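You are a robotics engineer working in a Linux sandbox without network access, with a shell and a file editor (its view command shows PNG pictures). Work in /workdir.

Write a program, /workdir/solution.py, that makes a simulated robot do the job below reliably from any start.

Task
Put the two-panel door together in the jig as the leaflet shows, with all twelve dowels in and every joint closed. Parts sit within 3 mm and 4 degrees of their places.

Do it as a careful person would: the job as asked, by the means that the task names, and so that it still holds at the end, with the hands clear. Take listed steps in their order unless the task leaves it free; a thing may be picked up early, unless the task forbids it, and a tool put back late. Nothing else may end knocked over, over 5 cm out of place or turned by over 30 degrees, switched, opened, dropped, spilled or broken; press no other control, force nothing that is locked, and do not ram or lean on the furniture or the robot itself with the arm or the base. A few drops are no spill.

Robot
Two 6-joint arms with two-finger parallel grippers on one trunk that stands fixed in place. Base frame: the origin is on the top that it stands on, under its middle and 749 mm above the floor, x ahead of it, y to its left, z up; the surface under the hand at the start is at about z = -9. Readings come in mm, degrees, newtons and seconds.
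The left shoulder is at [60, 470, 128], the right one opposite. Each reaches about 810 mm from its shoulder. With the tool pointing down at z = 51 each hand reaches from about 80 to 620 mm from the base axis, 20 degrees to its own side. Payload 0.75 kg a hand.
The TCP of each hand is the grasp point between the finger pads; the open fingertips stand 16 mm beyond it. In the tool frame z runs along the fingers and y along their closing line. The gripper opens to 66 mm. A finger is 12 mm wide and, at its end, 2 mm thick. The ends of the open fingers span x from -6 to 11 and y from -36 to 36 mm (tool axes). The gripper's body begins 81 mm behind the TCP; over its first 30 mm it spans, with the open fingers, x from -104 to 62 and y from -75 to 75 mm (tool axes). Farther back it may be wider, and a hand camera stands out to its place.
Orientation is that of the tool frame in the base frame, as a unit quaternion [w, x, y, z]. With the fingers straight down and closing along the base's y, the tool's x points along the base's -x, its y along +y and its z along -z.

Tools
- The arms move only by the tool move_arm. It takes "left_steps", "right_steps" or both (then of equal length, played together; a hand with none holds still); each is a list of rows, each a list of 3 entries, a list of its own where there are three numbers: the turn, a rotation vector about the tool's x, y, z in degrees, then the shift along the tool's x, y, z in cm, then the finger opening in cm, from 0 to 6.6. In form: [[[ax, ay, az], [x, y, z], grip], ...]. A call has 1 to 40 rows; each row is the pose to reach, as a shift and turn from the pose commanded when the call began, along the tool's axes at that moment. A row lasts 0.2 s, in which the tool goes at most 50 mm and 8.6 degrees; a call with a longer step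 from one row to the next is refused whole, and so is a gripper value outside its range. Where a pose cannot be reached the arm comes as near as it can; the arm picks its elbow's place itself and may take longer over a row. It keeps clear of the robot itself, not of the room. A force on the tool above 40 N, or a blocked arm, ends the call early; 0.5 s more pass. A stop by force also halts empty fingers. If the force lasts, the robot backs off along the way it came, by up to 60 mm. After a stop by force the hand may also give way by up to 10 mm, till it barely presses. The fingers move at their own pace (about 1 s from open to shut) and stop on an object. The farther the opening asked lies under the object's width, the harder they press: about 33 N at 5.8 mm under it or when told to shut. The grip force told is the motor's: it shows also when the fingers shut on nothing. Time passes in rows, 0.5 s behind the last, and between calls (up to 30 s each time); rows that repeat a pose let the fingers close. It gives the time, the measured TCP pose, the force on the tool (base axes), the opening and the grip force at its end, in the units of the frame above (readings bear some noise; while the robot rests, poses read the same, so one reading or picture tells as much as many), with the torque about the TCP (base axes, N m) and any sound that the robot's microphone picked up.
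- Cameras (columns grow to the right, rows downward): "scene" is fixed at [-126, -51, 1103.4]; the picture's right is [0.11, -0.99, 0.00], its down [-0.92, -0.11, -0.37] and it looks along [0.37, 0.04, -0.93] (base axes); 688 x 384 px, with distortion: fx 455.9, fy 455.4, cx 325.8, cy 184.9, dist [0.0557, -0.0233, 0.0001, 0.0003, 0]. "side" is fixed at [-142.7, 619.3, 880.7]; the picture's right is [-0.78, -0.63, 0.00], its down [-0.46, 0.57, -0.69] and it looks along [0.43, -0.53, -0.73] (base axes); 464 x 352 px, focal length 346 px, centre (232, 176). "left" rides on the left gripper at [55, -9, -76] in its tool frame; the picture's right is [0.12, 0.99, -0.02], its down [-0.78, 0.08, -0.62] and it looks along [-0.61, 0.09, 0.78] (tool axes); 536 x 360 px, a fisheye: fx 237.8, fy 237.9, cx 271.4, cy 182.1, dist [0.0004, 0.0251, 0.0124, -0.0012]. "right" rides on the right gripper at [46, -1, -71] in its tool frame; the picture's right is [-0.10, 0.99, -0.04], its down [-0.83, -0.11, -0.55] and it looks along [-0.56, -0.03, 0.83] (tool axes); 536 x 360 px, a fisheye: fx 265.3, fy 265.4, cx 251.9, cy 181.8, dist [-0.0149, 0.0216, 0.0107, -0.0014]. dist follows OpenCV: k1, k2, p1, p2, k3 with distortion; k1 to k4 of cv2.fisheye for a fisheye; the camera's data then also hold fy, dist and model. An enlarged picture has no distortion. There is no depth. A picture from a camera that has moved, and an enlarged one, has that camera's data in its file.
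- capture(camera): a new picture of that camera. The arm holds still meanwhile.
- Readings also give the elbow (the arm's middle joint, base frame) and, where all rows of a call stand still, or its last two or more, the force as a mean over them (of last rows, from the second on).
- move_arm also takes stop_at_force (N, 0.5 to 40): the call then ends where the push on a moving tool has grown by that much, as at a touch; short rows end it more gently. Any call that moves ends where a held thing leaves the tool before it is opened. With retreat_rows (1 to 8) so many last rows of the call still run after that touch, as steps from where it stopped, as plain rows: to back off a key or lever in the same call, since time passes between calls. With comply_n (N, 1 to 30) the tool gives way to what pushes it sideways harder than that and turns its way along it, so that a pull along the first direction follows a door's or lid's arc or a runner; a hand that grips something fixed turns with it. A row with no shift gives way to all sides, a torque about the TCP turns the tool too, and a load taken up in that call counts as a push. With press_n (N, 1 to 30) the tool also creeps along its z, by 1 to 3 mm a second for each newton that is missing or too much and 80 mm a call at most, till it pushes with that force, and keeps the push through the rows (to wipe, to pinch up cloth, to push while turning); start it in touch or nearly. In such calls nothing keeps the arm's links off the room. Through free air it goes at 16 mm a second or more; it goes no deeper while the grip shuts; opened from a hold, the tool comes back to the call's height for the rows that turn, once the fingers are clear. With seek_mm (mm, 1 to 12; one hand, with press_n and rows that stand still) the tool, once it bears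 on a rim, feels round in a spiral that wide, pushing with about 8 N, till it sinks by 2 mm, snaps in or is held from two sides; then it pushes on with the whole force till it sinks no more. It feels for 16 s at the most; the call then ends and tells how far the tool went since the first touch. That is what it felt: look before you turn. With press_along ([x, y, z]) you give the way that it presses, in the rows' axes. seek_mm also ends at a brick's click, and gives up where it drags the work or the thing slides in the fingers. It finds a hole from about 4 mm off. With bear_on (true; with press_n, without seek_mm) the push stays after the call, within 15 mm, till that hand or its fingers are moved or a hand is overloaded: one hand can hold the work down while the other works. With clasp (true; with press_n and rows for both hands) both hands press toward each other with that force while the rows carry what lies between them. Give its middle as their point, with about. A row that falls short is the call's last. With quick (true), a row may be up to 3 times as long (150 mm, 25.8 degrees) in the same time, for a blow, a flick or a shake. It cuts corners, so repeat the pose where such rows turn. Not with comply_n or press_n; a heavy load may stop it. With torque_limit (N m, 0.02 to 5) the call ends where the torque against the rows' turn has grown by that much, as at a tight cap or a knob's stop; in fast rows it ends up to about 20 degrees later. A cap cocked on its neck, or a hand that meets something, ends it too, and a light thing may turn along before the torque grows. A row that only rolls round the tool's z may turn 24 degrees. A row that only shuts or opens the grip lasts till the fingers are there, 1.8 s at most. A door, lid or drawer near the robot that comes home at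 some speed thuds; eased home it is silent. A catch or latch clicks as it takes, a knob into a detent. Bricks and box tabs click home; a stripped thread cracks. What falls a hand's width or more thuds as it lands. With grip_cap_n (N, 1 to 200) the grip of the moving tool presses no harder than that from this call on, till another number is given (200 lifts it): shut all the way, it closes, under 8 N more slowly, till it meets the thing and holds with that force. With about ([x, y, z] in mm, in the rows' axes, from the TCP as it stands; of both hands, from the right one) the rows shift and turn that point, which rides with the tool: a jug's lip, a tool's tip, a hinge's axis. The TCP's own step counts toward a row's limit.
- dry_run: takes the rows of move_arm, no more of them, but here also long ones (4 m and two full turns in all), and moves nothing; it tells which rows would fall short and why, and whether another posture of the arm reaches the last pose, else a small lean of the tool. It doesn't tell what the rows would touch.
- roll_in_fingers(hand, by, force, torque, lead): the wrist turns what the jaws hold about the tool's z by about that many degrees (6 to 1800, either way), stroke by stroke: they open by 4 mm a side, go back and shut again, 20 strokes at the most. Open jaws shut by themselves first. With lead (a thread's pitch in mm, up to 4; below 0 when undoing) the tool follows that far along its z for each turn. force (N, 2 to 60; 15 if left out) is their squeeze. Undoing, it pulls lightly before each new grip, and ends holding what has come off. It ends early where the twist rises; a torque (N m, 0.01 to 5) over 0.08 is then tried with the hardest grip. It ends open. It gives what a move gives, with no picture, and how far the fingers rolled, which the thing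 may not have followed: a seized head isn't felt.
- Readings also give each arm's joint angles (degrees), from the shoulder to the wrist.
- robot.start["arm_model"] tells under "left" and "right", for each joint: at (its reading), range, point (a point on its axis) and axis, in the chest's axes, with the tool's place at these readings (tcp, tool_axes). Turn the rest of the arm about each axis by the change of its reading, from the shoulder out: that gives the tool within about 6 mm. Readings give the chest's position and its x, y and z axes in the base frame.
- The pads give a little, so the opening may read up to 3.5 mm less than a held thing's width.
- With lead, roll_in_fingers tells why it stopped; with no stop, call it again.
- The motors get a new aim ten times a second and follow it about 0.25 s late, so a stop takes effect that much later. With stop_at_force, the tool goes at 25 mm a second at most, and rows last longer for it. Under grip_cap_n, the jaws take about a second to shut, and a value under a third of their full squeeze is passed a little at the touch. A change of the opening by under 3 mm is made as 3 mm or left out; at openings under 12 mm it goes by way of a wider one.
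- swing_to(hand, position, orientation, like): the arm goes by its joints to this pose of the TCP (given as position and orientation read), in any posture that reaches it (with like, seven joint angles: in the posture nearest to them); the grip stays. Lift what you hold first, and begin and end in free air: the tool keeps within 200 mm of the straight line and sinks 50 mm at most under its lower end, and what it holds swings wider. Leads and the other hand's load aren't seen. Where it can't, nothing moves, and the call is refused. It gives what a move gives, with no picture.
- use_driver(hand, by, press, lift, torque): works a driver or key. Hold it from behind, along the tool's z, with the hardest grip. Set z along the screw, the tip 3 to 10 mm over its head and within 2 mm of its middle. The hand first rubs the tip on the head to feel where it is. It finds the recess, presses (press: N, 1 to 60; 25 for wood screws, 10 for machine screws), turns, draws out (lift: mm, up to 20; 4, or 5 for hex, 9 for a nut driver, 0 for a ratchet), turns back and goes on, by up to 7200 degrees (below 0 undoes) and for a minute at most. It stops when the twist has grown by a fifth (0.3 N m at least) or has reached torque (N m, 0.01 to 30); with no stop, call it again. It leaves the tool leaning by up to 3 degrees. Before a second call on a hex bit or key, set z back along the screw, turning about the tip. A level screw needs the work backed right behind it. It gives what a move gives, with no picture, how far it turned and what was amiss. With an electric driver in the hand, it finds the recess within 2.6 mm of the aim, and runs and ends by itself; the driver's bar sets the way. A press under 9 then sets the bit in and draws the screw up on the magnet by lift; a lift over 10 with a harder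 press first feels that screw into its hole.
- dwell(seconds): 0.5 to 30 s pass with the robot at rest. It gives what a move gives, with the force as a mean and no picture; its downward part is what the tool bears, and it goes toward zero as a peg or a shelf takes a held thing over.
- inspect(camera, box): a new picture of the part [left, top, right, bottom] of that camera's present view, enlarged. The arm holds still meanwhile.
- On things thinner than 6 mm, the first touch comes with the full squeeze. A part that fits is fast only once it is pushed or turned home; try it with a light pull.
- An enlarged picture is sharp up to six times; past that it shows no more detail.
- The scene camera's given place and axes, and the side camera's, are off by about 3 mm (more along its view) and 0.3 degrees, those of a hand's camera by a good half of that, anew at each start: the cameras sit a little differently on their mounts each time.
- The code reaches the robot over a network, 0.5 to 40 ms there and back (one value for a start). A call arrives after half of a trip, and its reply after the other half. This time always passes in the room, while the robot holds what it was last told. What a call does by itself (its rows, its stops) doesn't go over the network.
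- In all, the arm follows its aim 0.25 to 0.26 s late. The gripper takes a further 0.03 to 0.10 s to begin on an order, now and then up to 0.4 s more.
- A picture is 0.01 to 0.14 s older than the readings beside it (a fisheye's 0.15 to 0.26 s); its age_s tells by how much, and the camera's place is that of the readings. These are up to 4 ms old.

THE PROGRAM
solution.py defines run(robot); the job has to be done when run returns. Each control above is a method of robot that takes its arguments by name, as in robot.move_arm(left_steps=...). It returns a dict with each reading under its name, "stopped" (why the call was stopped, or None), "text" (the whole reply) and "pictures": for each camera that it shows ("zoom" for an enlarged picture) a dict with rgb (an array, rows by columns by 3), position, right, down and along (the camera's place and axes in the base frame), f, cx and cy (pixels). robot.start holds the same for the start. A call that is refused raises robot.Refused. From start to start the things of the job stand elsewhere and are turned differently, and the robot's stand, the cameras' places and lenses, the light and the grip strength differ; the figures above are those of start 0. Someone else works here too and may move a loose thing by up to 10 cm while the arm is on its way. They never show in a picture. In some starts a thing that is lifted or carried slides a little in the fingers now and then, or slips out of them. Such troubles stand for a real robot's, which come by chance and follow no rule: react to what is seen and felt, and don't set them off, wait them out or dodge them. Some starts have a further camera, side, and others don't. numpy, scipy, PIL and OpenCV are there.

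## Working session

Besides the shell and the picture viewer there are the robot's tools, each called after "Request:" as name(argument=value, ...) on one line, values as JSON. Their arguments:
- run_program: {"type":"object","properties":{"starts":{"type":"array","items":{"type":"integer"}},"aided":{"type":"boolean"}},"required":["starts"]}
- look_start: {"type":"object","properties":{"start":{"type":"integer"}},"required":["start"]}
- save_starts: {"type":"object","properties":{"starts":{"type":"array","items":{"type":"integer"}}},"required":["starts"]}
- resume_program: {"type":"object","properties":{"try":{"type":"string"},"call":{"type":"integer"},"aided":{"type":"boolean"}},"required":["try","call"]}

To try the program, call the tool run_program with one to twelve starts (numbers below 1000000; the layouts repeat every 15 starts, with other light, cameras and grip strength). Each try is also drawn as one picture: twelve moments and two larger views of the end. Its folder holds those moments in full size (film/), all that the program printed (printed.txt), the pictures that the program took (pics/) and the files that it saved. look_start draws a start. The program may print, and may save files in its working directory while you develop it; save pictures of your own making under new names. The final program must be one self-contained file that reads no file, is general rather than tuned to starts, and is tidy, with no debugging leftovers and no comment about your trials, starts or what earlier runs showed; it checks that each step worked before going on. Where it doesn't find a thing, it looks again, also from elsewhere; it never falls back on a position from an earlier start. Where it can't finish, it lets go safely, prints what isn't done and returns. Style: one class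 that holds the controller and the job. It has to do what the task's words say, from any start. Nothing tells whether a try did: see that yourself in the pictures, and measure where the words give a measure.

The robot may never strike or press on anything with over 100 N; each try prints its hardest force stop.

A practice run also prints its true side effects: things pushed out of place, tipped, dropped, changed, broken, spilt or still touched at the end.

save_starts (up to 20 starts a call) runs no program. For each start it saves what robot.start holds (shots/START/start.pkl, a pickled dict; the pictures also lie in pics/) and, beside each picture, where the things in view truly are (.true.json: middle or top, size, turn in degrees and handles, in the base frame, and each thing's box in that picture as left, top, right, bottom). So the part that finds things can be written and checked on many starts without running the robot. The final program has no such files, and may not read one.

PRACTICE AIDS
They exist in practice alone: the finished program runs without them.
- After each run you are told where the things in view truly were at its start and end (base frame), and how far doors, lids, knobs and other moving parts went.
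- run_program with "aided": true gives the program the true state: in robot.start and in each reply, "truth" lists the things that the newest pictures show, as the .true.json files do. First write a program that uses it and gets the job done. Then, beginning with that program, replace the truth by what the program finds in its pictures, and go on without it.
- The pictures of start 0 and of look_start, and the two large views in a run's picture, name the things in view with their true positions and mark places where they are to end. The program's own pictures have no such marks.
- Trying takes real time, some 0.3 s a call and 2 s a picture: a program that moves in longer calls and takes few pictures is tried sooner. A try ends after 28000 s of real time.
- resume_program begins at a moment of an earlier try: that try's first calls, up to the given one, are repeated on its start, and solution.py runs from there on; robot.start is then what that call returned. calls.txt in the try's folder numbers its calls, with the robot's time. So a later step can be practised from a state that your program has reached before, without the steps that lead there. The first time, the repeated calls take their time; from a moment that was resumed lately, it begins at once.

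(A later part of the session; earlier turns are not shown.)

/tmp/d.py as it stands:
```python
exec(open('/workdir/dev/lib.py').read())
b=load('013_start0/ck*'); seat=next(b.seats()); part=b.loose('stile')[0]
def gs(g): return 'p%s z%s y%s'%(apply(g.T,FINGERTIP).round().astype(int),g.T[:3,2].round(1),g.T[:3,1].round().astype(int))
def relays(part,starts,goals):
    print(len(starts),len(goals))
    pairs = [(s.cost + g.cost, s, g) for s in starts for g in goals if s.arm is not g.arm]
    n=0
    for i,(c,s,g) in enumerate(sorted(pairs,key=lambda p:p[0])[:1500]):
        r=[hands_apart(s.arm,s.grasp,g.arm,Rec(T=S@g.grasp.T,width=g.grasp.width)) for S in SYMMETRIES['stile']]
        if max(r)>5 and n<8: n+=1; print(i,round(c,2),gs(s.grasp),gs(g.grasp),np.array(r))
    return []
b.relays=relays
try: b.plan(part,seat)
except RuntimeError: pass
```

```bash
cd /workdir; sed -n 240,470p src/h_work.py
```

```text
        self.glide(hold.arm, shift(z=8) @ goal @ inv(part.T), 6)
        self.drive(hold.arm, goal @ inv(part.T), 2)
        self.let_go(hold.arm)

    def hand_over(self, part, take, frame):
        giver, taker = part.holder, self.other(part.holder)
        part.passes += 1
        self.park(taker)
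        self.travel(giver, self.joints(giver, frame @ inv(part.T)))
        self.set_grip(taker, opened(take.width))
        self.travel(taker, self.joints(taker, self.where(part) @ take.T @ shift(z=-take.back)))
        if self.settle_in_hand([self.own_view(arm, part) for arm in self.arms], part) < 0.45:
            raise RuntimeError(f"the {part.kind} has shifted in the fingers")
        self.approach(taker, self.where(part) @ take.T @ shift(z=14 - take.back))
        self.glide(taker, self.where(part) @ take.T, 8)
        self.close_on(taker, part, take)
        self.withdraw(giver, part)

    # ------------------------------------------------------------ fitting parts

    def mates(self, seat):
        """The filled seats that a seat's part will touch, but for the bottom stile."""
        return [other for other in self.steps[1:] if other.part and other is not seat
                and (np.abs(other.T - seat.T)[:3, 3] < (HALVES[seat.kind] + HALVES[other.kind]) * self.scale + 1).all()]

    def play_round(self, seat):
        """How far the finished parts round a seat may lean and shift in their joints, for a fit."""
        near = {id(other): other for mate in self.mates(seat) for other in [mate] + self.mates(mate) if other is not seat}
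        free = []
        for other in near.values():
            foot = carried(shift(other.T[0, 3], 0, 2 * STILE[2] * self.scale))
            if other.kind == "dowel":
                free.append((other.part, spread([0.15, 0.15, 1], [1.5, 1.5, 0]), other.T))
            else:
                free.append((other.sway, foot * spread([1.2 if other.kind == "panel" else 0.25, 0.25, 0.3], 0.6), np.eye(4)))
        return free

    def mouth(self, seat, height):
        """A seat's pose for a part that is still this high: it follows the tops of its mates as they lean."""
        level = seat.T[2, 3] - HALVES[seat.kind][2] * self.scale + seat.depth
        mates = [mate for mate in self.mates(seat) if mate.kind == "dowel" or seat.kind != "stile"]
        if not mates:
            return seat.T
        spots = np.array([((seat if seat.kind == "dowel" else mate).T[0, 3], 0, level) for mate in mates])
        moves = np.array([apply(mate.sway.T @ mate.part.T @ inv(mate.T), spot) for mate, spot in zip(mates, spots)]) - spots
        moves *= np.clip(height / seat.depth, 0, 1) if seat.T[2, 3] < 150 else 1
        levers = spots[:, 0] - seat.T[0, 3]
        yaw = levers @ moves[:, 1] / (levers @ levers + 100)
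        return pose(rz(yaw) @ seat.T[:3, :3], seat.T[:3, 3] + moves.mean(axis=0))

    def over(self, seat, part, height):
        """The tool's pose when it holds its part at this height over a seat."""
        return shift(z=height) @ self.door.T @ self.mouth(seat, height) @ inv(part.T)

    def joint_views(self, seat, arm, height, extra=()):
        """Pictures, from two sides, of the foot of a part at this height over its seat and of what it goes onto."""
        half = HALVES[seat.kind] * self.scale
        foot = seat.T[:3, 3] + EZ * (height - half[2])
        spots = [self.around(apply(self.door.T, foot), [half[0] + 15, 10, 25])] * 2
        if seat.kind == "stile":
            places = (0.9, -0.9) if seat is self.steps[0] else (0.9, 0.9, 0, -0.9, -0.9)
            spots = [self.around(apply(self.door.T, foot + EX * x * half[0]), [40, 10, 30]) for x in places]
            spots.sort(key=lambda spot: abs(spot[0, 1] - np.copysign(500, self.other(arm).tool.T[1, 3])))
        views = [self.own_view(arm, seat.part or arm.held)]
        for spot in spots:
            views += self.watch(self.other(arm), spot, views[-1:], extra)
        return views

    def feet(self, part, seat):
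        """The two ends of the edge of a part that goes in first, in the part's frame."""
        return np.array([(-1, 0, -seat.T[2, 2]), (1, 0, -seat.T[2, 2])]) * HALVES[part.kind] * self.scale

    def is_started(self, part, seat):
        """Whether a held part is over its seat and has both feet below the rim."""
        feet = self.feet(part, seat)
        errors = apply(self.where(part), feet) - apply(self.door.T @ seat.T, feet)
        self.note("feet", errors[:, 2] - seat.depth)
        return errors[:, 2].max() < seat.depth - 1.4 and np.hypot(*errors.mean(axis=0)[:2]) < 5

    def feel_in(self, part, seat, radius):
        """Feels for the way in with a held part. Gives how deep the hand has sunk."""
        arm, rim = part.holder, self.over(seat, part, seat.depth)
        self.approach(arm, shift(z=7) @ rim, 4)
        self.rehearse(arm, rim, 4)
        height = self.stir(arm, rim, np.r_[3, 2, np.linspace(1.3, -2.5, 12), -3.5, -4.5], radius)[2]
        for push in (1, 1) if part.kind == "panel" else (1, 3, 6):
            if -3.5 < height < 0.4 - 0.25 * push:
                height = self.stir(arm, rim, np.full(7, -5.0), 1.0, push)[2]
        return -height

    def put(self, part, seat):
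        """Lines a held part up over its seat, starts it into its joint and pushes it in."""
        arm = part.holder
        part.T = part.T @ inv(self.set_down(arm, self.grasp_of(part), seat, self.obstacles(arm, alone=True))[1])
        self.travel(arm, self.joints(arm, self.over(seat, part, seat.depth + HOVER)))
        path = arm_bodies(arm, self.joints(arm, self.over(seat, part, 0)), arm.gap)
        for attempt in range(8):
            views = self.joint_views(seat, arm, seat.depth + 6, path)
            if self.settle_in_hand(views, part, self.play_round(seat)) < 0.5:
                raise RuntimeError(f"the {part.kind} has shifted in the fingers")
            self.check_mates(views, seat)
            if self.is_started(part, seat):
                return self.push_in(part, seat)
            depth = self.feel_in(part, seat, 0.5 + 0.15 * attempt)
            if depth < 1:
                depth = self.feel_in(part, seat, 0.9 + 0.15 * attempt)
            if depth < 1:
                self.glide(arm, self.over(seat, part, seat.depth + 5), 5)
            elif depth > 3.5 and part.kind == "dowel":
                return self.push_in(part, seat)
        raise RuntimeError(f"the {part.kind} does not go in")

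    def check_mates(self, views, seat):
        for mate in self.mates(seat):
            self.note("mate", agreement(views, mate.part, 4))
            if agreement(views, mate.part, 4) < 0.5:
                raise RuntimeError(f"a {mate.kind} has left its place")

    def push_in(self, part, seat):
        """Pushes a started part as far as the fingers can and lets go."""
        arm, home = part.holder, self.over(seat, part, 0)
        if part.kind == "panel":
            self.glide(arm, self.over(seat, part, 8), 6)
        if part.kind == "dowel":
            lowest = (apply(home, FINGERTIP) - apply(self.door.T, seat.T[:3, 3]))[2] - 5.5 * abs(home[2, 0])
            short = max(3.5 + seat.depth - DOWEL[2] * self.scale - lowest, 1.0)
            self.drive(arm, shift(z=short - 1) @ home, 13, 1.0, wring=self.wring(arm))
        else:
            self.drive(arm, home, 10, 1.0)
        self.let_go(arm, seat)

    def tamping_pose(self, arms, point, part):
        """The arm and tool pose that best set the shut fingertips on a point of a part from above."""
        options = []
        for arm in arms:
            boxes = self.obstacles(arm, skip=[part], alone=True)
            for tilt in np.array([0, 10, -10, 20, -20, 30, -30, 40, -40]) * DEG:
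                tip = FINGERTIP - EX * 4.5 * np.sign(tilt)
                tools = [pose(rz(yaw) @ DOWN @ ry(tilt), point) @ shift(*-tip) for yaw in np.arange(12) * np.pi / 6]
                cost, index = self.cheapest(arm, tools, 0, 25, boxes)
                cost += 2 * abs(tilt) + np.linalg.norm(arm.tool.T[:3, 3] - point) / 1500
                options.append(Rec(cost=cost, arm=arm, tool=tools[index], tip=tip))
        if all(option.cost == np.inf for option in options):
            raise RuntimeError(f"no hand can press on the {part.kind}")
        return min(options, key=lambda option: option.cost)

    def crowns(self, seat):
        """The spots on a placed part's top on which to press, in the part's frame."""
        places = (0.75, -0.75) if seat.kind == "stile" else (0,)
        return np.array([(x, 0, seat.T[2, 2]) for x in places]) * HALVES[seat.kind] * self.scale

    def tamp(self, seat, most, enough):
        """Presses a placed part down with shut fingers; a stile takes a hand at each end."""
        spots = self.crowns(seat)
        points, goals = apply(self.where(seat.part), spots), apply(self.jig.T @ shift(z=JIG_FLOOR * self.scale) @ seat.T, spots)
        choices = [self.arms] if len(spots) == 1 else [[arm] for arm in self.arms]
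        presses = [self.tamping_pose(arms, point, seat.part) for arms, point in zip(choices, points)]
        for press in presses:
            self.set_grip(press.arm, 0.0)
            self.make_way(press.arm, self.joints(press.arm, press.tool), 30)
            self.travel(press.arm, self.joints(press.arm, shift(z=20) @ press.tool))
            self.measure([self.own_view(press.arm, seat.part)], [], (10, 8, 4, 2), seek=3)
        for press in presses:
            for height in (7, 4):
                self.rehearse(press.arm, press.tool, height)
            self.stir(press.arm, press.tool, [3, 2, 1, 0, -1, -2])
        list(itertools.zip_longest(*[self.strokes(press.arm, shift(*goal - point - EZ) @ press.tool, most, enough)
                                     for press, point, goal in zip(presses, points, goals)]))
        seat.pressed = True
        for share in (0.3, 0.0)[-len(presses):]:
            for press in presses:
                self.play(press.arm, self.aims(press.arm, [press.arm.q], -most * share * EZ))
        for press in presses:
            self.glide(press.arm, shift(z=25) @ press.arm.tool.T)

    def standing(self, seat):
        """Looks at a placed part from two sides. Gives how high it still stands over its place."""
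        part = seat.part
        arm = min(self.arms, key=lambda arm: np.linalg.norm(arm.tool.T[:3, 3] - self.where(part)[:3, 3]))
        views = self.joint_views(seat, arm, seat.depth + 6)
        to_part = carried(inv(seat.T) @ shift(*seat.T[:3, 3] - 12 * EZ))
        guesses = [shift(z=height) @ seat.T for height in np.arange(0, min(seat.depth, 20), 4)]
        if part.kind == "dowel":
            twists, doubt = twist_grid(spread([0, 0, 2], [12, 12, 0]), 0.5, 1.5 * DEG), spread([0.5, 0.5, 2], [3, 3, 0])
        else:
            twists, doubt = twist_grid(spread([1.4, 2.8, 2.1], [0, 2.4, 0]), 0.7, 0.2 * DEG), spread([1, 1, 2], 1)
        fits = self.settle(views, part, doubt, twists @ to_part.T, self.play_round(seat), guesses)
        errors = apply(part.T, self.crowns(seat)) - apply(seat.T, self.crowns(seat))
        self.note("standing", errors)
        self.check_mates(views, seat)
        if fits < 0.6 or np.abs(errors[:, :2]).max() > 12:
            raise RuntimeError(f"the {part.kind} does not stand in its place")
        return errors[:, 2].max()

    def press_home(self, seat):
        """Looks how far a placed part is in and, if need be, presses it on."""
        before, seat.height = seat.height, self.standing(seat)
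        if seat.height < (1.7 if seat.kind == "dowel" else 0.8):
            seat.done = seat.pressed or seat is not self.steps[-1]
            if not seat.done:
                self.tamp(seat, 19, -3)
        elif seat.kind == "dowel" and seat.depth - seat.height < (10 if before - seat.height > 1.5 else 5.5):
            hold = self.hold_for(seat.part, shift(z=5) @ self.door.T @ seat.T)
            self.take(hold.arm, seat.part, hold.grasp)
            self.push_in(seat.part, seat)
        else:
            self.tamp(seat, 34, 0.8)

    def off_jig(self, part):
        return abs(apply(inv(self.jig.T), part.T[:3, 3])[1])

    def advance(self, seat):
        """Makes the next move toward filling a seat."""
        if seat.part:
            return self.press_home(seat)
        held = [arm.held for arm in self.arms if arm.held]
        stiles = sorted(self.loose("stile"), key=self.off_jig)
        for part in held or (stiles if seat.kind == "stile" else self.loose(seat.kind)):
            plan = self.plan(part, seat)
            cramped = [stile for stile in stiles if stile is not part and self.off_jig(stile) < ASIDE - 8]
            if plan and held:
                return self.hand_over(part, plan.take, plan.frame) if plan.take else self.put(part, seat)
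            if plan and cramped and seat.kind in ("stile", "twin"):
                return self.set_aside(cramped[0])
            if plan:
                return self.pick(plan.start.arm, part, plan.start.grasp)
        raise RuntimeError(f"no grasp gets the {seat.kind} to its place")
```

```bash
cd /workdir; cat src/c_vision.py src/d_survey.py
```

```text
# ---------------------------------------------------------------- fitting outlines to pictures

def camera_pose(picture):
    axes = np.c_[picture["right"], picture["down"], picture["along"]]
    return pose(Rotation.from_matrix(axes).as_matrix(), picture["position"])


def make_view(picture, chain, things, screens=()):
    """A picture with its camera's chain of poses, the (shape, chain) pairs in it and what else hides them."""
    image = cv2.GaussianBlur(np.asarray(picture["rgb"], np.float32), (0, 0), 0.7)
    image *= 110.0 / max(np.percentile(image[::6, ::6].mean(axis=2), 70), 25.0)
    grain = np.median(np.linalg.norm(image[::4, 2::4] - image[::4, :-2:4], axis=2))
    return Rec(image=image, f=picture["f"], centre=np.array([picture["cx"], picture["cy"]]) - 0.5, chain=list(chain),
               things=list(things), screens=list(screens), floor=max(2.0, 0.6 * grain), nearness=None)


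def project(view, points):
    local = apply(inv(chained(view.chain)), points)
    depth = np.maximum(local[..., 2:], 1e-3)
    return local[..., :2] / depth * view.f + view.centre, local[..., 2]


def colours(view, pixels):
    flat = np.asarray(pixels, np.float32).reshape(len(pixels), -1, 2)
    got = cv2.remap(view.image, flat[..., 0], flat[..., 1], cv2.INTER_LINEAR, borderMode=cv2.BORDER_REPLICATE)
    return got.reshape(np.shape(pixels)[:-1] + (3,))


def in_frame(view, pixels, depth, border=4):
    size = np.array(view.image.shape[1::-1])
    return (depth > 15) & (pixels > border).all(axis=-1) & (pixels < size - 1 - border).all(axis=-1)


def blocked(eye, points, bodies):
    """Which points a convex solid of the (shape, chain) pairs hides from the eye."""
    out = np.zeros(len(points), bool)
    if not len(points):
        return out
    for shape, chain in bodies:
        back = inv(chained(chain))
        start = apply(back, eye)
        rays = apply(back, points) - start
        lengths = np.linalg.norm(rays, axis=1)
        for solid in shape.solids:
            along = np.clip(rays @ (solid.middle - start) / lengths ** 2, 0, 1)
            close = np.linalg.norm(start + rays * along[:, None] - solid.middle, axis=1) < solid.radius
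            which = np.flatnonzero(close & ~out)
            if not len(which):
                continue
            rate = rays[which] @ solid.planes[:, :3].T
            rate[np.abs(rate) < 1e-9] = 1e-9
            at = -(solid.planes[:, :3] @ start + solid.planes[:, 3] + 0.15) / rate
            enter = np.where(rate < 0, at, 0).max(axis=1).clip(0)
            leave = np.where(rate > 0, at, 1).min(axis=1).clip(max=1)
            out[which] = leave > enter
    return out


def seen(view, points):
    pixels, depth = project(view, points)
    return in_frame(view, pixels, depth) & ~blocked(chained(view.chain)[:3, 3], points, view.things + view.screens)


def outline(view, shape, chain, pitch):
    """Points of a shape's edges that show in a view, with their directions, in the shape's frame."""
    frame = chained(chain)
    eye = chained(view.chain)[:3, 3]
    local_eye = apply(inv(frame), eye)
    sight = unit(local_eye - shape.edges[:, 0])
    fronts = np.einsum("nj,nkj->nk", sight, shape.edges[:, 2:])
    facing = fronts.prod(axis=1) < 0 if shape.blunt else fronts.max(axis=1) > 0.1
    points, ways, lines = [shape.edges[facing, 0]], [shape.edges[facing, 1]], [shape.lines[facing]]
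    for number, rod in enumerate(shape.rods):
        rod_points, rod_ways, rod_lines = rod_outline(rod, local_eye)
        points.append(rod_points)
        ways.append(rod_ways)
        lines.append(rod_lines + 1000 + 20 * number)
    points, ways, lines = np.concatenate(points), np.concatenate(ways), np.concatenate(lines)
    pixels, depth = project(view, apply(frame, points))
    keep = np.flatnonzero(in_frame(view, pixels, depth))
    cells = (pixels[keep] // pitch).astype(np.int64)
    keep = keep[np.unique((lines[keep] * 1000 + cells[:, 0]) * 1000 + cells[:, 1], return_index=True)[1]]
    keep = keep[~blocked(eye, apply(frame, points[keep]), view.things + view.screens)]
    return Rec(view=view, shape=shape, chain=chain, points=points[keep], ways=ways[keep], lines=lines[keep])


def locate(trace):
    frame = chained(trace.chain)
    trace.world = apply(frame, trace.points)
    trace.pixels, trace.depth = project(trace.view, trace.world)


def pixel_jacobian(trace, nodes):
    """How a trace's pixels move with a twist of each node: points x 2 x (6 a node)."""
    view = trace.view
    axes = chained(view.chain)[:3, :3]
    flat = (trace.pixels - view.centre) / view.f
    by_world = (axes.T[None, :2] - flat[:, :, None] * axes.T[None, 2:]) * (view.f / trace.depth)[:, None, None]
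    out = np.zeros((len(flat), 2, 6 * len(nodes)))
    for sign, chain in ((1, trace.chain), (-1, view.chain)):
        frame = np.eye(4)
        for link in chain:
            frame = frame @ link.T
            for k, free in enumerate(nodes):
                if free is link:
                    by_shift = sign * by_world @ frame[:3, :3]
                    out[:, :, 6 * k:6 * k + 3] += by_shift
                    out[:, :, 6 * k + 3:6 * k + 6] += np.cross(apply(inv(frame), trace.world)[:, None], by_shift)
    return out


def traces_of(views, nodes, pitch, only=None):
    traces = []
    for view in views:
        for shape, chain in view.things:
            moves = any(sum(link is free for link in chain + view.chain) == 1 for free in nodes) or not nodes
            if not moves or (only is not None and not any(chain[-1] is link for link in only)):
                continue
            trace = outline(view, shape, chain, pitch)
            if len(trace.points):
                locate(trace)
                ahead = project(view, apply(chained(chain), trace.points + 0.2 * trace.ways))[0]
                trace.along = unit(ahead - trace.pixels)
                trace.normal = trace.along[:, ::-1] * [1, -1]
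                traces.append(trace)
    return traces


def find_edges(trace, reach):
    """Looks across each outline point for up to four steps in colour."""
    steps = np.arange(-int(reach) - 2, int(reach) + 3)
    spots = (trace.pixels[:, None, None] + trace.normal[:, None, None] * steps[None, :, None, None]
             + trace.along[:, None, None] * np.array([-1.3, 0, 1.3])[None, None, :, None])
    profile = colours(trace.view, spots).mean(axis=2)
    slope = np.linalg.norm(profile[:, 2:] - profile[:, :-2], axis=2) / 2
    before, here, after = slope[:, :-2], slope[:, 1:-1], slope[:, 2:]
    peaks = np.where((here > before) & (here >= after) & (here > trace.view.floor), here, 0)
    offsets = steps[2:-2] + 0.5 * (before - after) / np.minimum(before - 2 * here + after, -1e-6)
    best = np.argsort(-peaks, axis=1)[:, :4]
    strength = np.take_along_axis(peaks, best, axis=1)
    trace.trust = strength ** 2 / (strength ** 2 + (3 * trace.view.floor) ** 2)
    offsets = np.where(strength > 0, np.take_along_axis(offsets, best, axis=1), 0)
    trace.found = (trace.pixels * trace.normal).sum(axis=1)[:, None] + offsets


def match_edges(trace, width):
    """Gives each outline point its likeliest edge, the distance to it and a weight."""
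    gaps = trace.found - (trace.pixels * trace.normal).sum(axis=1)[:, None]
    weights = trace.trust / (1 + (gaps / width) ** 2) ** 2
    pick = weights.argmax(axis=1)[:, None]
    trace.gap = np.take_along_axis(gaps, pick, axis=1)[:, 0]
    trace.weight = np.take_along_axis(weights, pick, axis=1)[:, 0]


def fit(views, free, reaches=(8, 4, 2), only=None, shared=None):
    """Moves nodes till the outlines lie on the pictures' edges.

    free lists (node, spread[, expected pose]). Each column of shared is a further source of error that twists all
    nodes together; its size is given back as "sources".
    """
    nodes = [entry[0] for entry in free]
    means = [entry[2] if len(entry) > 2 else entry[0].T.copy() for entry in free]
    size = 6 * len(nodes)
    shared = np.zeros((size, 0)) if shared is None else shared
    own = block_diag(*[np.diag(entry[1]) if np.ndim(entry[1]) == 1 else entry[1] for entry in free])
    prior = np.linalg.inv(own @ own.T + shared @ shared.T + 1e-10 * np.eye(size))

    def strayed():
        return np.concatenate([twist_between(mean, link.T) for link, mean in zip(nodes, means)])

    traces, info = [], prior
    for reach in reaches:
        traces = traces_of(views, nodes, 8, only)
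        for trace in traces:
            find_edges(trace, reach)
            trace.rows = np.einsum("ni,nij->nj", trace.normal, pixel_jacobian(trace, nodes))
            counts = np.unique(trace.lines, return_inverse=True, return_counts=True)
            trace.share = 1 / (0.35 ** 2 + 0.2 ** 2 * counts[2][counts[1]])
        for width in np.maximum(np.array([0.8, 0.6, 0.45, 0.35]) * reach, 1.0):
            info, pull = prior.copy(), -prior @ strayed()
            for trace in traces:
                locate(trace)
                match_edges(trace, width)
                weighted = trace.rows.T * (trace.weight * trace.share / max(width / 1.5, 1) ** 2)
                info += weighted @ trace.rows
                pull += weighted @ trace.gap
            for link, step in zip(nodes, np.linalg.solve(info, pull).reshape(-1, 6)):
                link.T = twisted(link.T, step)
    for trace in traces:
        locate(trace)
        match_edges(trace, 1.5)
    return Rec(traces=traces, doubt=np.linalg.inv(info), sources=shared.T @ prior @ strayed())


def support(traces, link=None):
    """The share of outline points that lie on an edge, and their number."""
    hits = [(np.abs(t.gap) < 1.3) & (t.weight > 0.05) for t in traces if link is None or t.chain[-1] is link]
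    hits = np.concatenate(hits) if hits else np.zeros(0)
    return hits.sum() / max(len(hits), 1), int(hits.sum())


def agreement(views, link=None, credit=0.0):
    """The share of an outline, or of all, that lies within a third of a millimetre of an edge; short lines count more.

    With credit, a thing of which little shows is given the benefit of the doubt.
    """
    hits, total = credit, credit + 0.5
    for trace in traces_of(views, [], 8, link and [link]):
        find_edges(trace, 5)
        match_edges(trace, 2.5)
        _, line_of, counts = np.unique(trace.lines, return_inverse=True, return_counts=True)
        weights = counts[line_of] ** -0.5
        hits += weights @ ((np.abs(trace.gap) < np.maximum(1.4, trace.view.f / trace.depth / 3)) & (trace.weight > 0.02))
        total += weights.sum()
    return hits / total


def edge_nearness(view):
    """For eight directions, each pixel's distance to the next edge that runs that way."""
    if view.nearness is None:
        smooth = cv2.GaussianBlur(view.image, (0, 0), 0.8)
        gx, gy = (cv2.Sobel(smooth, cv2.CV_32F, a, 1 - a) / 8 for a in (1, 0))
        xx, yy, xy = (gx * gx).sum(axis=2), (gy * gy).sum(axis=2), (gx * gy).sum(axis=2)
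        angle = 0.5 * np.arctan2(2 * xy, xx - yy)
        size = np.sqrt(xx + yy) * 16
        edges = cv2.Canny((size * np.cos(angle)).astype(np.int16), (size * np.sin(angle)).astype(np.int16),
                          24 * view.floor, 56 * view.floor, L2gradient=True) > 0
        view.nearness = np.stack([
            cv2.distanceTransform(np.uint8(~(edges & (np.abs(np.sin(angle - k * np.pi / 8)) < 0.36))), cv2.DIST_L2, 3)
            for k in range(8)]).clip(0, 200).astype(np.float16)
    return view.nearness


def search(views, link, twists, width, only=None):
    """Tries many twists of one node and keeps the one whose outlines lie nearest to edges."""
    scores = np.zeros(len(twists))
    twists = np.asarray(twists, np.float32)
    for trace in traces_of(views, [link], 14, only):
        nearness = edge_nearness(trace.view)
        bins = np.round(np.arctan2(trace.normal[:, 1], trace.normal[:, 0]) / (np.pi / 8)).astype(int) % 8
        rates = pixel_jacobian(trace, [link]).astype(np.float32)
        for k, (pixel, rate) in enumerate(zip(trace.pixels.astype(np.float32), rates)):
            u, v = (pixel[:, None] + 0.5 + rate @ twists.T).astype(int)
            inside = (u >= 0) & (v >= 0) & (u < nearness.shape[2]) & (v < nearness.shape[1])
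            scores += np.where(inside, 1 / (1 + (np.float32(nearness[bins[k], v * inside, u * inside]) / width) ** 2), 0.25)
    if scores.any():
        link.T = twisted(link.T, twists[scores.argmax()].astype(float))


def twist_grid(spans, mm, angle):
    """All twists within the spans in steps of mm and angle, the small ones first."""
    steps = np.r_[np.ones(3) * mm, np.ones(3) * angle]
    grid = np.array(list(itertools.product(*[np.arange(-count, count + 1) for count in np.round(spans / steps)])))
    return grid[np.argsort((grid ** 2).sum(axis=1))] * steps


# ---------------------------------------------------------------- finding things on the table

def find_slabs(view, height, size, region, yaws, count, pale):
    """Rectangles that are warmer in colour than the table, as (score, x, y, yaw) of their long side.

    region is (x from, x to, y from, y to); pale weighs lightness in, for bare wood.
    """
    cell = 2.0
    middle = np.array([region[0] + region[1], region[2] + region[3]]) / 2
    half = int((np.hypot(region[1] - region[0], region[3] - region[2]) / 2 + size[0] / 2 + 20) / cell)
    grid = np.stack(np.meshgrid(*[np.arange(-half, half + 1) * cell] * 2), axis=-1) + middle
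    pixels = project(view, np.dstack([grid, np.full(grid.shape[:2], height)]))[0]
    red, green, blue = np.log(colours(view, pixels) + 12).transpose(2, 0, 1)
    warmth = (red - blue) * (1 - pale / 2) + pale * green
    found = []
    for yaw in yaws:
        upright = cv2.getRotationMatrix2D((half, half), yaw / DEG, 1)
        turned = cv2.warpAffine(warmth, upright, warmth.shape, borderMode=cv2.BORDER_REPLICATE)
        for factor in (0.97, 1.0, 1.03):
            long, wide = (int(round(side * factor / 2 / cell)) for side in size)
            strip, cap = cv2.blur(turned, (long | 1, 3)), cv2.blur(turned, (3, 2 * wide - 3))
            sides = [np.roll(strip, (-s * (wide - 2), e * (long // 2)), (0, 1))
                     - np.roll(strip, (-s * (wide + 2), e * (long // 2)), (0, 1)) for s in (-1, 1) for e in (-1, 1)]
            sides += [np.roll(cap, -s * (long - 3), 1) - np.roll(cap, -s * (long + 3), 1) for s in (-1, 1)]
            score = np.sqrt(np.clip(sides, 0, 1)).mean(axis=0) ** 2
            peaks = np.argwhere((score == cv2.dilate(score, np.ones((15, 15)))) & (score > 0.1))
            places = (peaks[:, ::-1] - half) * cell @ rz(yaw)[:2, :2].T + middle
            found += [(score[tuple(peak)], x, y, yaw) for peak, (x, y) in zip(peaks, places)
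                      if region[0] <= x <= region[1] and region[2] <= y <= region[3]]
    kept = []
    for slab in sorted(found, reverse=True):
        apart = [np.abs(rz(-other[3])[:2, :2] @ (np.array(slab[1:3]) - other[1:3])) / size for other in kept]
        if len(kept) < count and all(gap.max() > 0.85 for gap in apart):
            kept.append(slab)
    return kept


def find_leaflet(view, height):
    """The middle of the white sheet's foot edge, the way in which it leans back, and its width; or None."""
    grid = np.stack(np.meshgrid(np.arange(400, 800, 3.0), np.arange(-150, 650, 3.0)), axis=-1)
    pixels, depth = project(view, np.dstack([grid, np.full(grid.shape[:2], height)]))
    pale = colours(view, pixels).min(axis=2) * in_frame(view, pixels, depth, 0)
    mask = cv2.morphologyEx(np.uint8(pale > 0.8 * np.percentile(pale, 96)), cv2.MORPH_OPEN, np.ones((3, 3)))
    outlines = cv2.findContours(mask, cv2.RETR_EXTERNAL, cv2.CHAIN_APPROX_SIMPLE)[0]
    if not outlines:
        return None
    hull = cv2.approxPolyDP(cv2.convexHull(max(outlines, key=cv2.contourArea)), 2, True)[:, 0]
    corners = grid[hull[:, 1], hull[:, 0]]
    start, end = max(zip(corners, np.roll(corners, 1, axis=0)), key=lambda side: side[1][1] - side[0][1])
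    return np.r_[(start + end) / 2, height], np.arctan2(start[0] - end[0], end[1] - start[1]), np.linalg.norm(end - start)


def resting_spread(frame, level, height, tilt, yaw):
    """A spread in a thing's own axes that tells level directions from the upright one."""
    up = frame[2, :3] ** 2
    return spread(level + (height - level) * up, tilt + (yaw - tilt) * up)


def groove_evidence(views, part, shape, side):
    """How strongly the middle of a long narrow face differs from its lips, and how well that face was seen."""
    long = int(shape.half.argmax())
    along, outward = np.eye(3)[long], np.eye(3)[2 - long] * side
    stations = np.r_[np.linspace(-0.75, -0.15, 15), np.linspace(0.15, 0.75, 15)]
    middles = (stations[:, None] * along + outward) * shape.half
    points = apply(part.T, middles[:, None] + np.linspace(-0.72, 0.72, 13)[:, None] * EY * shape.half)
    marks, weights = [0.0], [1e-6]
    for view in views:
        pixels = project(view, points)[0]
        widths = np.linalg.norm(pixels[:, -1] - pixels[:, 0], axis=1)
        ahead = unit(project(view, points[:, 0] + part.T[:3, long])[0] - pixels[:, 0])
        widths *= np.sqrt(np.clip(1 - (unit(pixels[:, -1] - pixels[:, 0]) * ahead).sum(axis=1) ** 2, 0, 1))
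        shown = seen(view, points[:, 0]) & seen(view, points[:, -1]) & (widths > 5)
        if shown.any():
            light = np.log(colours(view, pixels[shown]).mean(axis=2) + 5)
            rims = np.minimum(np.maximum.accumulate(light, axis=1), np.maximum.accumulate(light[:, ::-1], axis=1)[:, ::-1])
            ridges = np.maximum(np.minimum.accumulate(light, axis=1), np.minimum.accumulate(light[:, ::-1], axis=1)[:, ::-1])
            marks += list(np.maximum(rims - light, light - ridges).max(axis=1))
            weights += list(np.minimum(widths[shown], 14) - 5)
    return np.average(marks, weights=weights), sum(weights)
```

```bash
cd /workdir; cat src/a_geom.py src/b_shapes.py src/e_grasps.py
```

```text
"""Dry-fits the two-panel door in its jig: stile, six dowels, three rails, two panels, six dowels, stile.

Lengths are in mm and angles in radians. A pose is a 4 x 4 matrix; a twist is (shift, rotation vector).
"""
import functools
import itertools
from types import SimpleNamespace as Rec

import cv2
import numpy as np
from scipy.linalg import block_diag
from scipy.ndimage import minimum_filter1d
from scipy.spatial import ConvexHull
from scipy.spatial.transform import Rotation

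DEG = np.pi / 180
EX, EY, EZ = np.eye(3)
DOWN = np.diag([-1.0, 1.0, -1.0])


# ---------------------------------------------------------------- poses

def turn(vector):
    return cv2.Rodrigues(np.asarray(vector, float))[0]


def rx(angle):
    return turn(EX * angle)


def ry(angle):
    return turn(EY * angle)


def rz(angle):
    return turn(EZ * angle)


def pose(rotation=None, position=(0, 0, 0)):
    out = np.eye(4)
    if rotation is not None:
        out[:3, :3] = rotation
    out[:3, 3] = position
    return out


def shift(x=0.0, y=0.0, z=0.0):
    return pose(None, (x, y, z))


def inv(frame):
    return pose(frame[:3, :3].T, -frame[:3, :3].T @ frame[:3, 3])


def apply(frame, points):
    return np.asarray(points, float) @ frame[:3, :3].T + frame[:3, 3]


def twisted(frame, twist):
    return frame @ pose(turn(twist[3:]), twist[:3])


def twist_between(start, end):
    step = inv(start) @ end
    return np.r_[step[:3, 3], Rotation.from_matrix(step[:3, :3]).as_rotvec()]


def offset_between(start, end):
    """The shift and turn from one pose to another in base axes."""
    return np.r_[end[:3, 3] - start[:3, 3], start[:3, :3] @ twist_between(start, end)[3:]]


def unit(vector):
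    return vector / np.maximum(np.linalg.norm(vector, axis=-1, keepdims=True), 1e-9)


def cross_matrix(v):
    return np.array([[0, -v[2], v[1]], [v[2], 0, -v[0]], [-v[1], v[0], 0.0]])


def carried(frame):
    """Turns a twist of this frame into the same motion as a twist of its parent."""
    axes = frame[:3, :3]
    return np.block([[axes, cross_matrix(frame[:3, 3]) @ axes], [np.zeros((3, 3)), axes]])


def levelled(frame):
    return pose(rz(np.arctan2(frame[1, 0], frame[0, 0])), frame[:3, 3])


def spread(mm, degrees):
    """Standard deviations of a twist."""
    return np.r_[np.ones(3) * mm, np.ones(3) * np.asarray(degrees) * DEG]


def changed(record, **fields):
    return Rec(**{**vars(record), **fields})


def node(frame):
    """A pose that pictures may correct."""
    return Rec(T=np.array(frame, float))


def restore(nodes, frames):
    for link, frame in zip(nodes, frames):
        link.T = frame


def chained(chain):
    out = np.eye(4)
    for link in chain:
        out = out @ link.T
    return out


# ---------------------------------------------------------------- shapes

# Nominal half sizes of the parts as they stand in the door: x along the jig, y through the door, z up.
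STILE = np.array([200, 6, 21.0])
RAIL = np.array([21, 6, 90.0])
PANEL = np.array([72.5, 2.5, 94])
DOWEL = np.array([3, 3, 17.5])
HALVES = dict(stile=STILE, rail=RAIL, twin=RAIL, panel=PANEL, dowel=DOWEL)
WEIGHTS = dict(stile=1.1, rail=0.5, twin=0.5, panel=0.75, dowel=0.0)
HOLES = (10, 169, 189)
BORE, GROOVE, GROOVE_DEPTH = 3.1, 2.75, 5.0
RAIL_HOLE = 21.0
JIG_FLOOR, JIG_TOP = 8.0, 30.0


def solid(corners):
    corners = np.asarray(corners, float)
    middle = (corners.min(axis=0) + corners.max(axis=0)) / 2
    planes = np.unique(ConvexHull(corners).equations.round(5), axis=0)
    half = corners.max(axis=0) - middle
    return Rec(corners=corners, planes=planes, middle=middle, half=half, radius=np.linalg.norm(half))


def block(low, high):
    return solid(list(itertools.product(*zip(low, high))))


def line(start, end, face, other=None):
    """Points along an edge, each with the edge's direction and the normals of the faces that meet there."""
    start, end = np.array(start, float), np.array(end, float)
    length = np.linalg.norm(end - start)
    count = max(int(length / 2), 2)
    out = np.zeros((count, 4, 3))
    out[:, 0] = start + (end - start) * ((np.arange(count) + 0.75) / (count + 0.5))[:, None]
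    out[:, 1:] = (end - start) / length, face, face if other is None else other
    return out


def block_edges(low, high):
    bounds, out = np.array([low, high], float), []
    for axis in range(3):
        a, b = (axis + 1) % 3, (axis + 2) % 3
        for i, j in itertools.product((0, 1), repeat=2):
            ends = bounds.copy()
            ends[:, a], ends[:, b] = bounds[i, a], bounds[j, b]
            out.append(line(*ends, np.eye(3)[a] * (2 * i - 1), np.eye(3)[b] * (2 * j - 1)))
    return out


def hull_edges(body):
    """The edges of a convex solid."""
    on = np.abs(body.corners @ body.planes[:, :3].T + body.planes[:, 3]) < 0.01
    out = []
    for i, j in itertools.combinations(range(len(on)), 2):
        shared = np.flatnonzero(on[i] & on[j])
        if len(shared) == 2:
            out.append(line(body.corners[i], body.corners[j], *body.planes[shared, :3]))
    return out


def ring(centre, radius, up=1):
    """A hole's rim in a face across z, as four arcs."""
    angles = (np.arange(24) - 2.5) * np.pi / 12
    out = np.zeros((24, 4, 3))
    out[:, 0] = np.c_[np.cos(angles), np.sin(angles), 0 * angles] * radius + centre
    out[:, 1] = np.c_[-np.sin(angles), np.cos(angles), 0 * angles]
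    out[:, 2:] = EZ * up
    return list(out.reshape(4, 6, 4, 3))


def rod_outline(rod, eye):
    """The silhouette of a dowel that stands along z: its two sides and its chamfered ends."""
    sight = eye - rod.middle
    toward = unit(sight * [1, 1, 0])
    side = np.cross(EZ, toward)
    heights = np.linspace(-1, 1, 21)[:, None] * (rod.half - rod.taper - 0.5) * EZ
    points = [rod.middle + heights + sign * side * rod.radius for sign in (-1, 1)]
    ways = [np.tile(EZ, (21, 1))] * 2
    angles = np.linspace(-0.9, 0.9, 7)[:, None]
    for end in (-1, 1):
        slope = (sight[2] * end - rod.half) / max(np.linalg.norm(sight[:2]), 1e-6)
        outward = -toward * np.sign(slope)
        tip_shows = abs(slope) * (rod.radius - rod.tip) < rod.taper
        radius, height = (rod.tip, rod.half) if tip_shows else (rod.radius, rod.half - rod.taper)
        points.append(rod.middle + end * height * EZ + radius * (np.cos(angles) * outward + np.sin(angles) * side))
        ways.append(np.cos(angles) * side - np.sin(angles) * outward)
    return np.concatenate(points), np.concatenate(ways), np.repeat(np.arange(4), [21, 21, 7, 7])


def make_shape(solids, edges=(), rods=(), blunt=False):
    edges = list(edges)
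    return Rec(solids=solids, half=solids[0].half, rods=list(rods), blunt=blunt,
               edges=np.concatenate(edges) if edges else np.zeros((0, 4, 3)),
               lines=np.repeat(np.arange(len(edges)), [len(edge) for edge in edges]).astype(np.int64))


def plain_shape(half, marks=(), foot=False, rods=()):
    """A box about its middle or, with foot, standing on its origin."""
    low, high = -np.array(half, float), np.array(half, float)
    if foot:
        low[2], high[2] = 0, 2 * high[2]
    return make_shape([block(low, high)], block_edges(low, high) + list(marks), rods)


def stile_shape(k):
    half, marks = STILE * k, []
    for side in (-1, 1):
        marks += [arc for x in HOLES for arc in ring((side * x * k, 0, half[2]), BORE * k)]
        corners = [(side * x * k, y * GROOVE * k, half[2]) for x, y in ((16, -1), (163, -1), (163, 1), (16, 1))]
        marks += [line(corners[i - 1], corners[i], EZ) for i in range(4)]
    return plain_shape(half, marks)


def rail_shape(k, grooved):
    (x, _, z), lip, floor = RAIL * k, GROOVE * k, (RAIL[0] - GROOVE_DEPTH) * k
    edges = block_edges(-RAIL * k, RAIL * k)
    for side in grooved:
        edges = [edge[(edge[:, 0, 0] * side < floor) | (np.abs(edge[:, 0, 1]) > lip)] for edge in edges]
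        edges += [line((side * x, y, -z), (side * x, y, z), side * EX) for y in (-lip, lip)]
        for end in (-1, 1):
            notch = [(side * a, b, end * z) for a, b in ((x, -lip), (floor, -lip), (floor, lip), (x, lip))]
            edges += [line(notch[i], notch[i + 1], end * EZ) for i in range(3)]
    for side, end in itertools.product((-1, 1), repeat=2):
        edges += ring((side * HOLES[0] * k, 0, end * z), BORE * k, end)
    return make_shape([block(-RAIL * k, RAIL * k)], edges)


def panel_shape(k):
    """A board with chamfered edges, of which only the silhouette is sharp."""
    signs = np.array(list(itertools.product((-1, 1), repeat=3)))
    hull = solid(np.r_[signs * (PANEL - [2, 0, 2]), signs * (PANEL - [0, 1.1, 0])] * k)
    shape = make_shape([hull], hull_edges(hull), blunt=True)
    hull.corners = signs * PANEL * k
    return shape


def jig_shape(k):
    """A base with two chamfered cheeks and a stop at each end."""
    solids = [block(np.array([-224.5, -34.5, 0]) * k, np.array([224.5, 34.5, JIG_FLOOR]) * k)]
    for a in (-1, 1):
        section = [(0, JIG_FLOOR), (20, JIG_FLOOR), (20, JIG_TOP), (2, JIG_TOP), (0, JIG_TOP - 5)]
        solids.append(solid(k * np.array([(a * (200.75 + 1.05 * d), y, z) for y in (-26, 26) for d, z in section])))
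        for b in (-1, 1):
            solids.append(solid(k * np.array([(a * x, b * (6.2 + d), z) for x in (118, 198) for d, z in section])))
    return make_shape(solids, [edge for body in solids for edge in hull_edges(body)])


def dowel_seats(k):
    return [np.array([30 * (2.5 - i), 17 * row, 22.5]) * k for row in (1, -1) for i in range(6)]


def kit_shapes(k):
    """The shapes of a kit that is k times the nominal size. Planks and slats are stiles and rails seen from afar."""
    def rod(middle):
        return Rec(middle=middle, half=DOWEL[2] * k, radius=DOWEL[0] * k, tip=1.8 * k, taper=2.0 * k)

    tray = np.array([91.8, 32, 9]) * k
    return dict(jig=jig_shape(k), plank=plain_shape(STILE * k), stile=stile_shape(k), slat=plain_shape(RAIL * k),
                rail=rail_shape(k, [1]), twin=rail_shape(k, [-1, 1]), panel=panel_shape(k),
                dowel=make_shape([block(-DOWEL * k * [0.7, 0.7, 0.9], DOWEL * k * [0.7, 0.7, 0.9])], [], [rod(np.zeros(3))]),
                stock=plain_shape(tray, foot=True, rods=[rod(seat) for seat in dowel_seats(k)]),
                tray=plain_shape(tray, foot=True), rack=plain_shape(np.array([85, 50, 14]) * k, foot=True))


# ---------------------------------------------------------------- ways to hold the parts

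HALF_TURNS = [pose(turn(axis * np.pi)) for axis in (0 * EX, EX, EY, EZ)]
SYMMETRIES = dict(stile=HALF_TURNS[::3], rail=HALF_TURNS[:2], twin=HALF_TURNS, panel=HALF_TURNS,
                  dowel=[flip @ pose(rz(k * np.pi / 6)) for flip in HALF_TURNS[:2] for k in range(12)])

# Closing axis, axis of the face that the fingers come over, places along it, most tilt, depth, cost.
# A grasp that costs LIFTABLE or more only serves to shift a part on the table.
LIFTABLE = 5.0
STANDOFF = 45.0
RAIL_FANS = [(0, 1, (0, 30, 55, 75), 60, 11.3, 0.3), (0, 1, (0, 40), 30, 8.5, 1.5), (1, 2, (0,), 60, 26, 0.0),
             (1, 2, (0,), 30, 45, 0.0), (1, 0, (0, 40), 15, 24, 0.3)]
FANS = dict(stile=[(2, 1, (0, 30, 60, 90), 30, 11.3, 0.3), (2, 1, (0, 45, 130, 180), 45, 9, 1.0),
                   (2, 1, (0, 50, 125), 30, 4.5, LIFTABLE), (1, 2, (0, 30, 60), 30, 25, 0.0)],
            rail=RAIL_FANS, twin=RAIL_FANS,
            panel=[(1, 2, (0, 25), 60, depth, 0.0) for depth in (26, 42, 58)] + [(1, 0, (0, 40), 30, 45, 0.3)],
            dowel=[(1, 2, (0,), 45, 13.5, 0.0), (1, 0, (10,), 0, 5.6, 1.0)])


def grasp_fan(kind, half, k):
    """Poses of the tool in a part's frame, one of each set that the part's symmetry makes alike.

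    Each comes with the least room that it needs, and with how far the hand must rise or go back to be clear.
    """
    found = {}
    for closing, facing, places, most, depth, cost in FANS[kind]:
        along = np.eye(3)[3 - closing - facing]
        for flip, side, way, place, tilt in itertools.product(*[(1, -1)] * 3, places, np.arange(-most, most + 1, 15) * DEG):
            across, outward = np.eye(3)[closing] * flip, np.eye(3)[facing] * side
            axes = np.c_[np.cross(outward, across), across, -outward] @ ry(tilt)
            tip = outward * (half[facing] - depth * k + 5.5 * abs(np.sin(tilt))) + along * way * place * k
            pad = tip + along * (along @ axes[:, 2]) * 4
            tool = pose(axes, pad - axes @ FINGERTIP)
            key = min(tuple(((twin @ tool).ravel() + 0.00123).round(1)) for twin in SYMMETRIES[kind])
            price = cost + 0.7 * tilt ** 2 + pad @ pad * (WEIGHTS[kind] / 60) ** 2
            found.setdefault(key, Rec(T=tool, width=2 * half[closing], cost=price, least=1.0 if cost < LIFTABLE else -2.5,
                                      rise=max(depth + 22, STANDOFF), back=max((depth + 20) / np.cos(tilt), STANDOFF)))
    return list(found.values())


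def opened(width):
    """How far the fingers stand open before and after they hold something this wide."""
    return min(width * 1.1 + 11, WIDE_OPEN)


def hands_apart(arm, grasp, partner, other_grasp):
    """The room between two hands that hold the same part, also as either of them draws back."""
    hands = [(hand_of(a, opened(g.width)), g.T) for a, g in ((arm, grasp), (partner, other_grasp))]
    least = np.inf
    for (hand, frame), obstacle in (hands, hands[::-1]):
        boxes = boxed([obstacle])
        for back in (0, 30):
            least = min(least, (distances(apply(frame @ shift(z=-back), hand.points), boxes) - 2 * hand.pads).min())
            if least < 0:
                return least
    return least


def meeting_poses(left_tool, right_tool):
    """Poses of a part between the arms at which each wrist is on its own side; the tools are in the part's frame."""
    wrists = [apply(tool, -HAND * EZ) for tool in (left_tool, right_tool)]
    middle = (left_tool[:3, 3] + right_tool[:3, 3]) / 2
    across = unit(wrists[0] - wrists[1])
    ahead = unit(np.cross(across, wrists[0] - middle + 5 * left_tool[:3, 0]))
    back = inv(pose(np.c_[ahead, across, np.cross(ahead, across)], middle))
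    return [pose(ry(swing), (x, 0, z)) @ back for swing in np.arange(12) * np.pi / 6
            for x in (230, 300) for z in (220, 300, 380, 450)]
```

```bash
cd /workdir; cat dev/build.sh dev/tail_job.py dev/tail_common.py dev/s.sh dev/lib.py
```

```text
#!/bin/bash
cd /workdir; cat src/[a-y]*.py dev/tail_common.py dev/tail_$1.py > solution.py; shift; for l in "$@"; do echo "$l" >> solution.py; done; python3 -m py_compile solution.py
RESUME=None; UNTIL=99; FIX=AFTER=lambda b:0; SKIP=()
def one(x): return ' '.join(str(x).replace('[','[ ').replace(']',' ]').split()).replace('[ ','[').replace(' ]',']').replace('-0. ','0 ').replace('. ',' ')
LOG=open('log.txt','w')
def log(*a,**k): print(*a,**k,file=LOG,flush=True)
RAW=open('raw.pkl','wb')
class Dev(DoorBuilder):
    def play(s,arm,aims,**o):
        a0,r0=arm.aim,arm.read; out=DoorBuilder.play(s,arm,aims,**o)
        pickle.dump(dict(n=s.robot.n,arm=arm.name,by=[sys._getframe(i).f_code.co_name for i in (1,2)],a0=a0,r0=r0,aims=np.array(aims),r=arm.read,off=arm.offsets,f=arm.force,held=arm.held and (arm.held.kind,arm.held.T),gap=arm.gap,stop=out,wear=arm.wear),RAW); RAW.flush(); return out
    def save(s):
        pickle.dump({k:v for k,v in s.__dict__.items() if k not in('robot','shapes')},open('ck_%d.pkl'%s.robot.n,'wb')); log('ck%d'%s.robot.n,end=' ')
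    def advance(s,seat): DoorBuilder.advance(s,seat); s.save()
    def anchor(s,arm,aim):
        r0=arm.read; DoorBuilder.anchor(s,arm,aim); log('A%s%s'%(one(offset_between(links(arm,r0).tool,links(arm,arm.read).tool)[:3].round()),'!'*bool(arm.wear)),end=' ')
        pickle.dump(dict(n=s.robot.n,arm=arm.name,by=['anchor',''],r=arm.read,f=arm.force,gap=arm.gap,held=None),RAW)
    def note(s,tag,*a):
        if tag=='setback': log('\nSETBACK #%d'%s.robot.n,sys.exc_info()[1],[f.name for f in traceback.extract_tb(sys.exc_info()[2])][1:])
        n=s.robot.n
        if tag=='stir': log('%.0f/%.0f%s'%(a[2],a[0].force[2],one(a[1].round(1))),end=' ')
        elif tag=='feet': log('feet',one(a[0].round(1)),end=' ')
        elif tag=='mate': log('m%d'%(a[0]*100),end=' ')
        elif tag=='standing': log('stands',one(a[0].round(1)),end=' ')
        elif tag=='settled':
            views,part,start,trials=a; f=sys._getframe(2)
            while f.f_code.co_name.startswith('settle'): f=f.f_back
            tag=f.f_code.co_name
            cv2.imwrite('%04d_%s.jpg'%(n,tag),np.hstack([cv2.resize(draw(v),(536,536)) for v in views]))
            log('\n#%d'%n,tag,'%.2f'%agreement(views,part),one(np.array([t[0] for t in trials])),'d',one(tw(twist_between(start,part.T)).round(1)),end=' ')
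def run(robot):
    t0=time.time()
    if RESUME:
        b=Dev.__new__(Dev); b.__dict__.update(pickle.load(open('/workdir/runs/%s/ck_%d.pkl'%RESUME,'rb'))); b.robot=Proxy(robot,RESUME[1]); b.shapes=kit_shapes(b.scale); FIX(b)
    else: b=Dev(Proxy(robot))
    try:
        if not RESUME:
            vs,ov=b.take_stock(); b.steps=b.seats(); b.save(); log('scale %.3f'%b.scale,one(np.array([support(fit([v],[(node(np.eye(4)),spread(1,1)),(v.chain[0],spread(.01,.001))],(3,)).traces)[0] for v in vs+ov])))
            cv2.imwrite('stock.jpg',np.hstack([cv2.resize(draw(b.staged(v)),(536,536)) for v in vs+ov])); del vs,ov
        for i,seat in enumerate(b.steps[:UNTIL]):
            if seat.done or i in SKIP: continue
            log('\n== %d %s t=%.0f'%(i,seat.kind,b.robot.t),end=' ')
            b.fill(seat)
        AFTER(b)
        for arm in b.arms: b.park(arm)
    except Exception:
        print(traceback.format_exc()[-100:]); log(traceback.format_exc()); b.save()
        for c in ('scene','left','right'): cv2.imwrite('fail_%s.jpg'%c,b.robot.capture(camera=c)['pictures'][c]['rgb'][...,::-1])
    pickle.dump(b.robot.tr,open('truth.pkl','wb'))
    print('done %d real %.0f cpu %.0f'%(sum(s.done for s in b.steps),time.time()-t0,time.process_time()))

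# ---- development harness
import pickle, time, os, traceback, sys
np.set_printoptions(precision=2,suppress=True,linewidth=200)
def draw(view,k=1,traces=None):
    if traces is None:
        traces=traces_of([view],[],8)
        for t in traces: find_edges(t,3); match_edges(t,1.5)
    im=cv2.resize(view.image.clip(0,255).astype(np.uint8),None,fx=k,fy=k,interpolation=cv2.INTER_CUBIC)[...,::-1].copy()
    for t in traces:
        if t.view is view:
            for p,g,w in zip(t.pixels,t.gap,t.weight):
                cv2.circle(im,tuple((((p+.5)*k-.5)*16).round().astype(int)),16,(0,255,0) if abs(g)<1.3 and w>.05 else (0,0,255),-1,cv2.LINE_AA,4)
    return im
def eul(T): return np.r_[T[:3,3],Rotation.from_matrix(T[:3,:3]).as_euler('ZYX',degrees=True)]
def tw(t): return t/spread(1,1)
class Proxy:
    def __init__(s,robot,n=0,keep=False): s.r=robot; s.n=n; s.start=robot.start; s.Refused=robot.Refused; s.log=[] if keep else None; s.t=0; s.tr=[]; s.truth=robot.start.get('truth')
    def __getattr__(s,name):
        f=getattr(s.r,name)
        def call(**kw):
            r=f(**kw); s.n+=1; s.t=r.get('t',s.t); s.truth=r.get('truth',s.truth); s.last=r
            for th in r.get('truth') or []:
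                k=th['name']; c=np.array(th.get('centre',[0,0,0]),float); s.tr.append((s.n,k,c,th.get('yaw'),th.get('tilt')))
            if s.log is not None: s.log.append((name,kw,r))
            extra=[l for l in r['text'].split('\n') if any(w in l.lower() for w in('sound','heard','click','thud','short','stopp','microph'))]
            if extra: print('   #%d'%s.n,' | '.join(extra)[:260])
            return r
        return call
class Replay:
    Refused=ValueError
    def __init__(s,fn): d=pickle.load(open(fn,'rb')); s.start=d['start']; s.log=d['log']; s.i=0
    def __getattr__(s,name):
        def call(**kw):
            n,k,r=s.log[s.i]; s.i+=1; assert n==name,(n,name); return r
        return call
#!/bin/bash
# s.sh RUN FROMSTEP TOSTEP : log without the stir details
awk -v a=$2 -v b=$3 '/^== /{n=$2} n>=a&&n<=b' /workdir/runs/$1/log.txt | sed -E 's/(-?[0-9]+)\/-?[0-9]+\[[-0-9.]+ [-0-9.]+ ([-0-9.]+)\]/\1:\2/g; s/ \[[-0-9. ]+\] d / d /' | grep -v '^  ' | tr '\n' ' ' | sed 's/== /\n== /g'; echo
import glob,pickle,time,sys,os
_src=''.join(open(_f).read() for _f in sorted(glob.glob('/workdir/src/[a-y]*.py'))+['/workdir/dev/tail_common.py'])
open('/tmp/all_%d.py'%os.getpid(),'w').write(_src); exec(compile(_src,'/tmp/all_%d.py'%os.getpid(),'exec'))
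def load(fn):
    b=DoorBuilder.__new__(DoorBuilder); b.__dict__.update(pickle.load(open(glob.glob('/workdir/runs/'+fn)[0],'rb'))); return b
```

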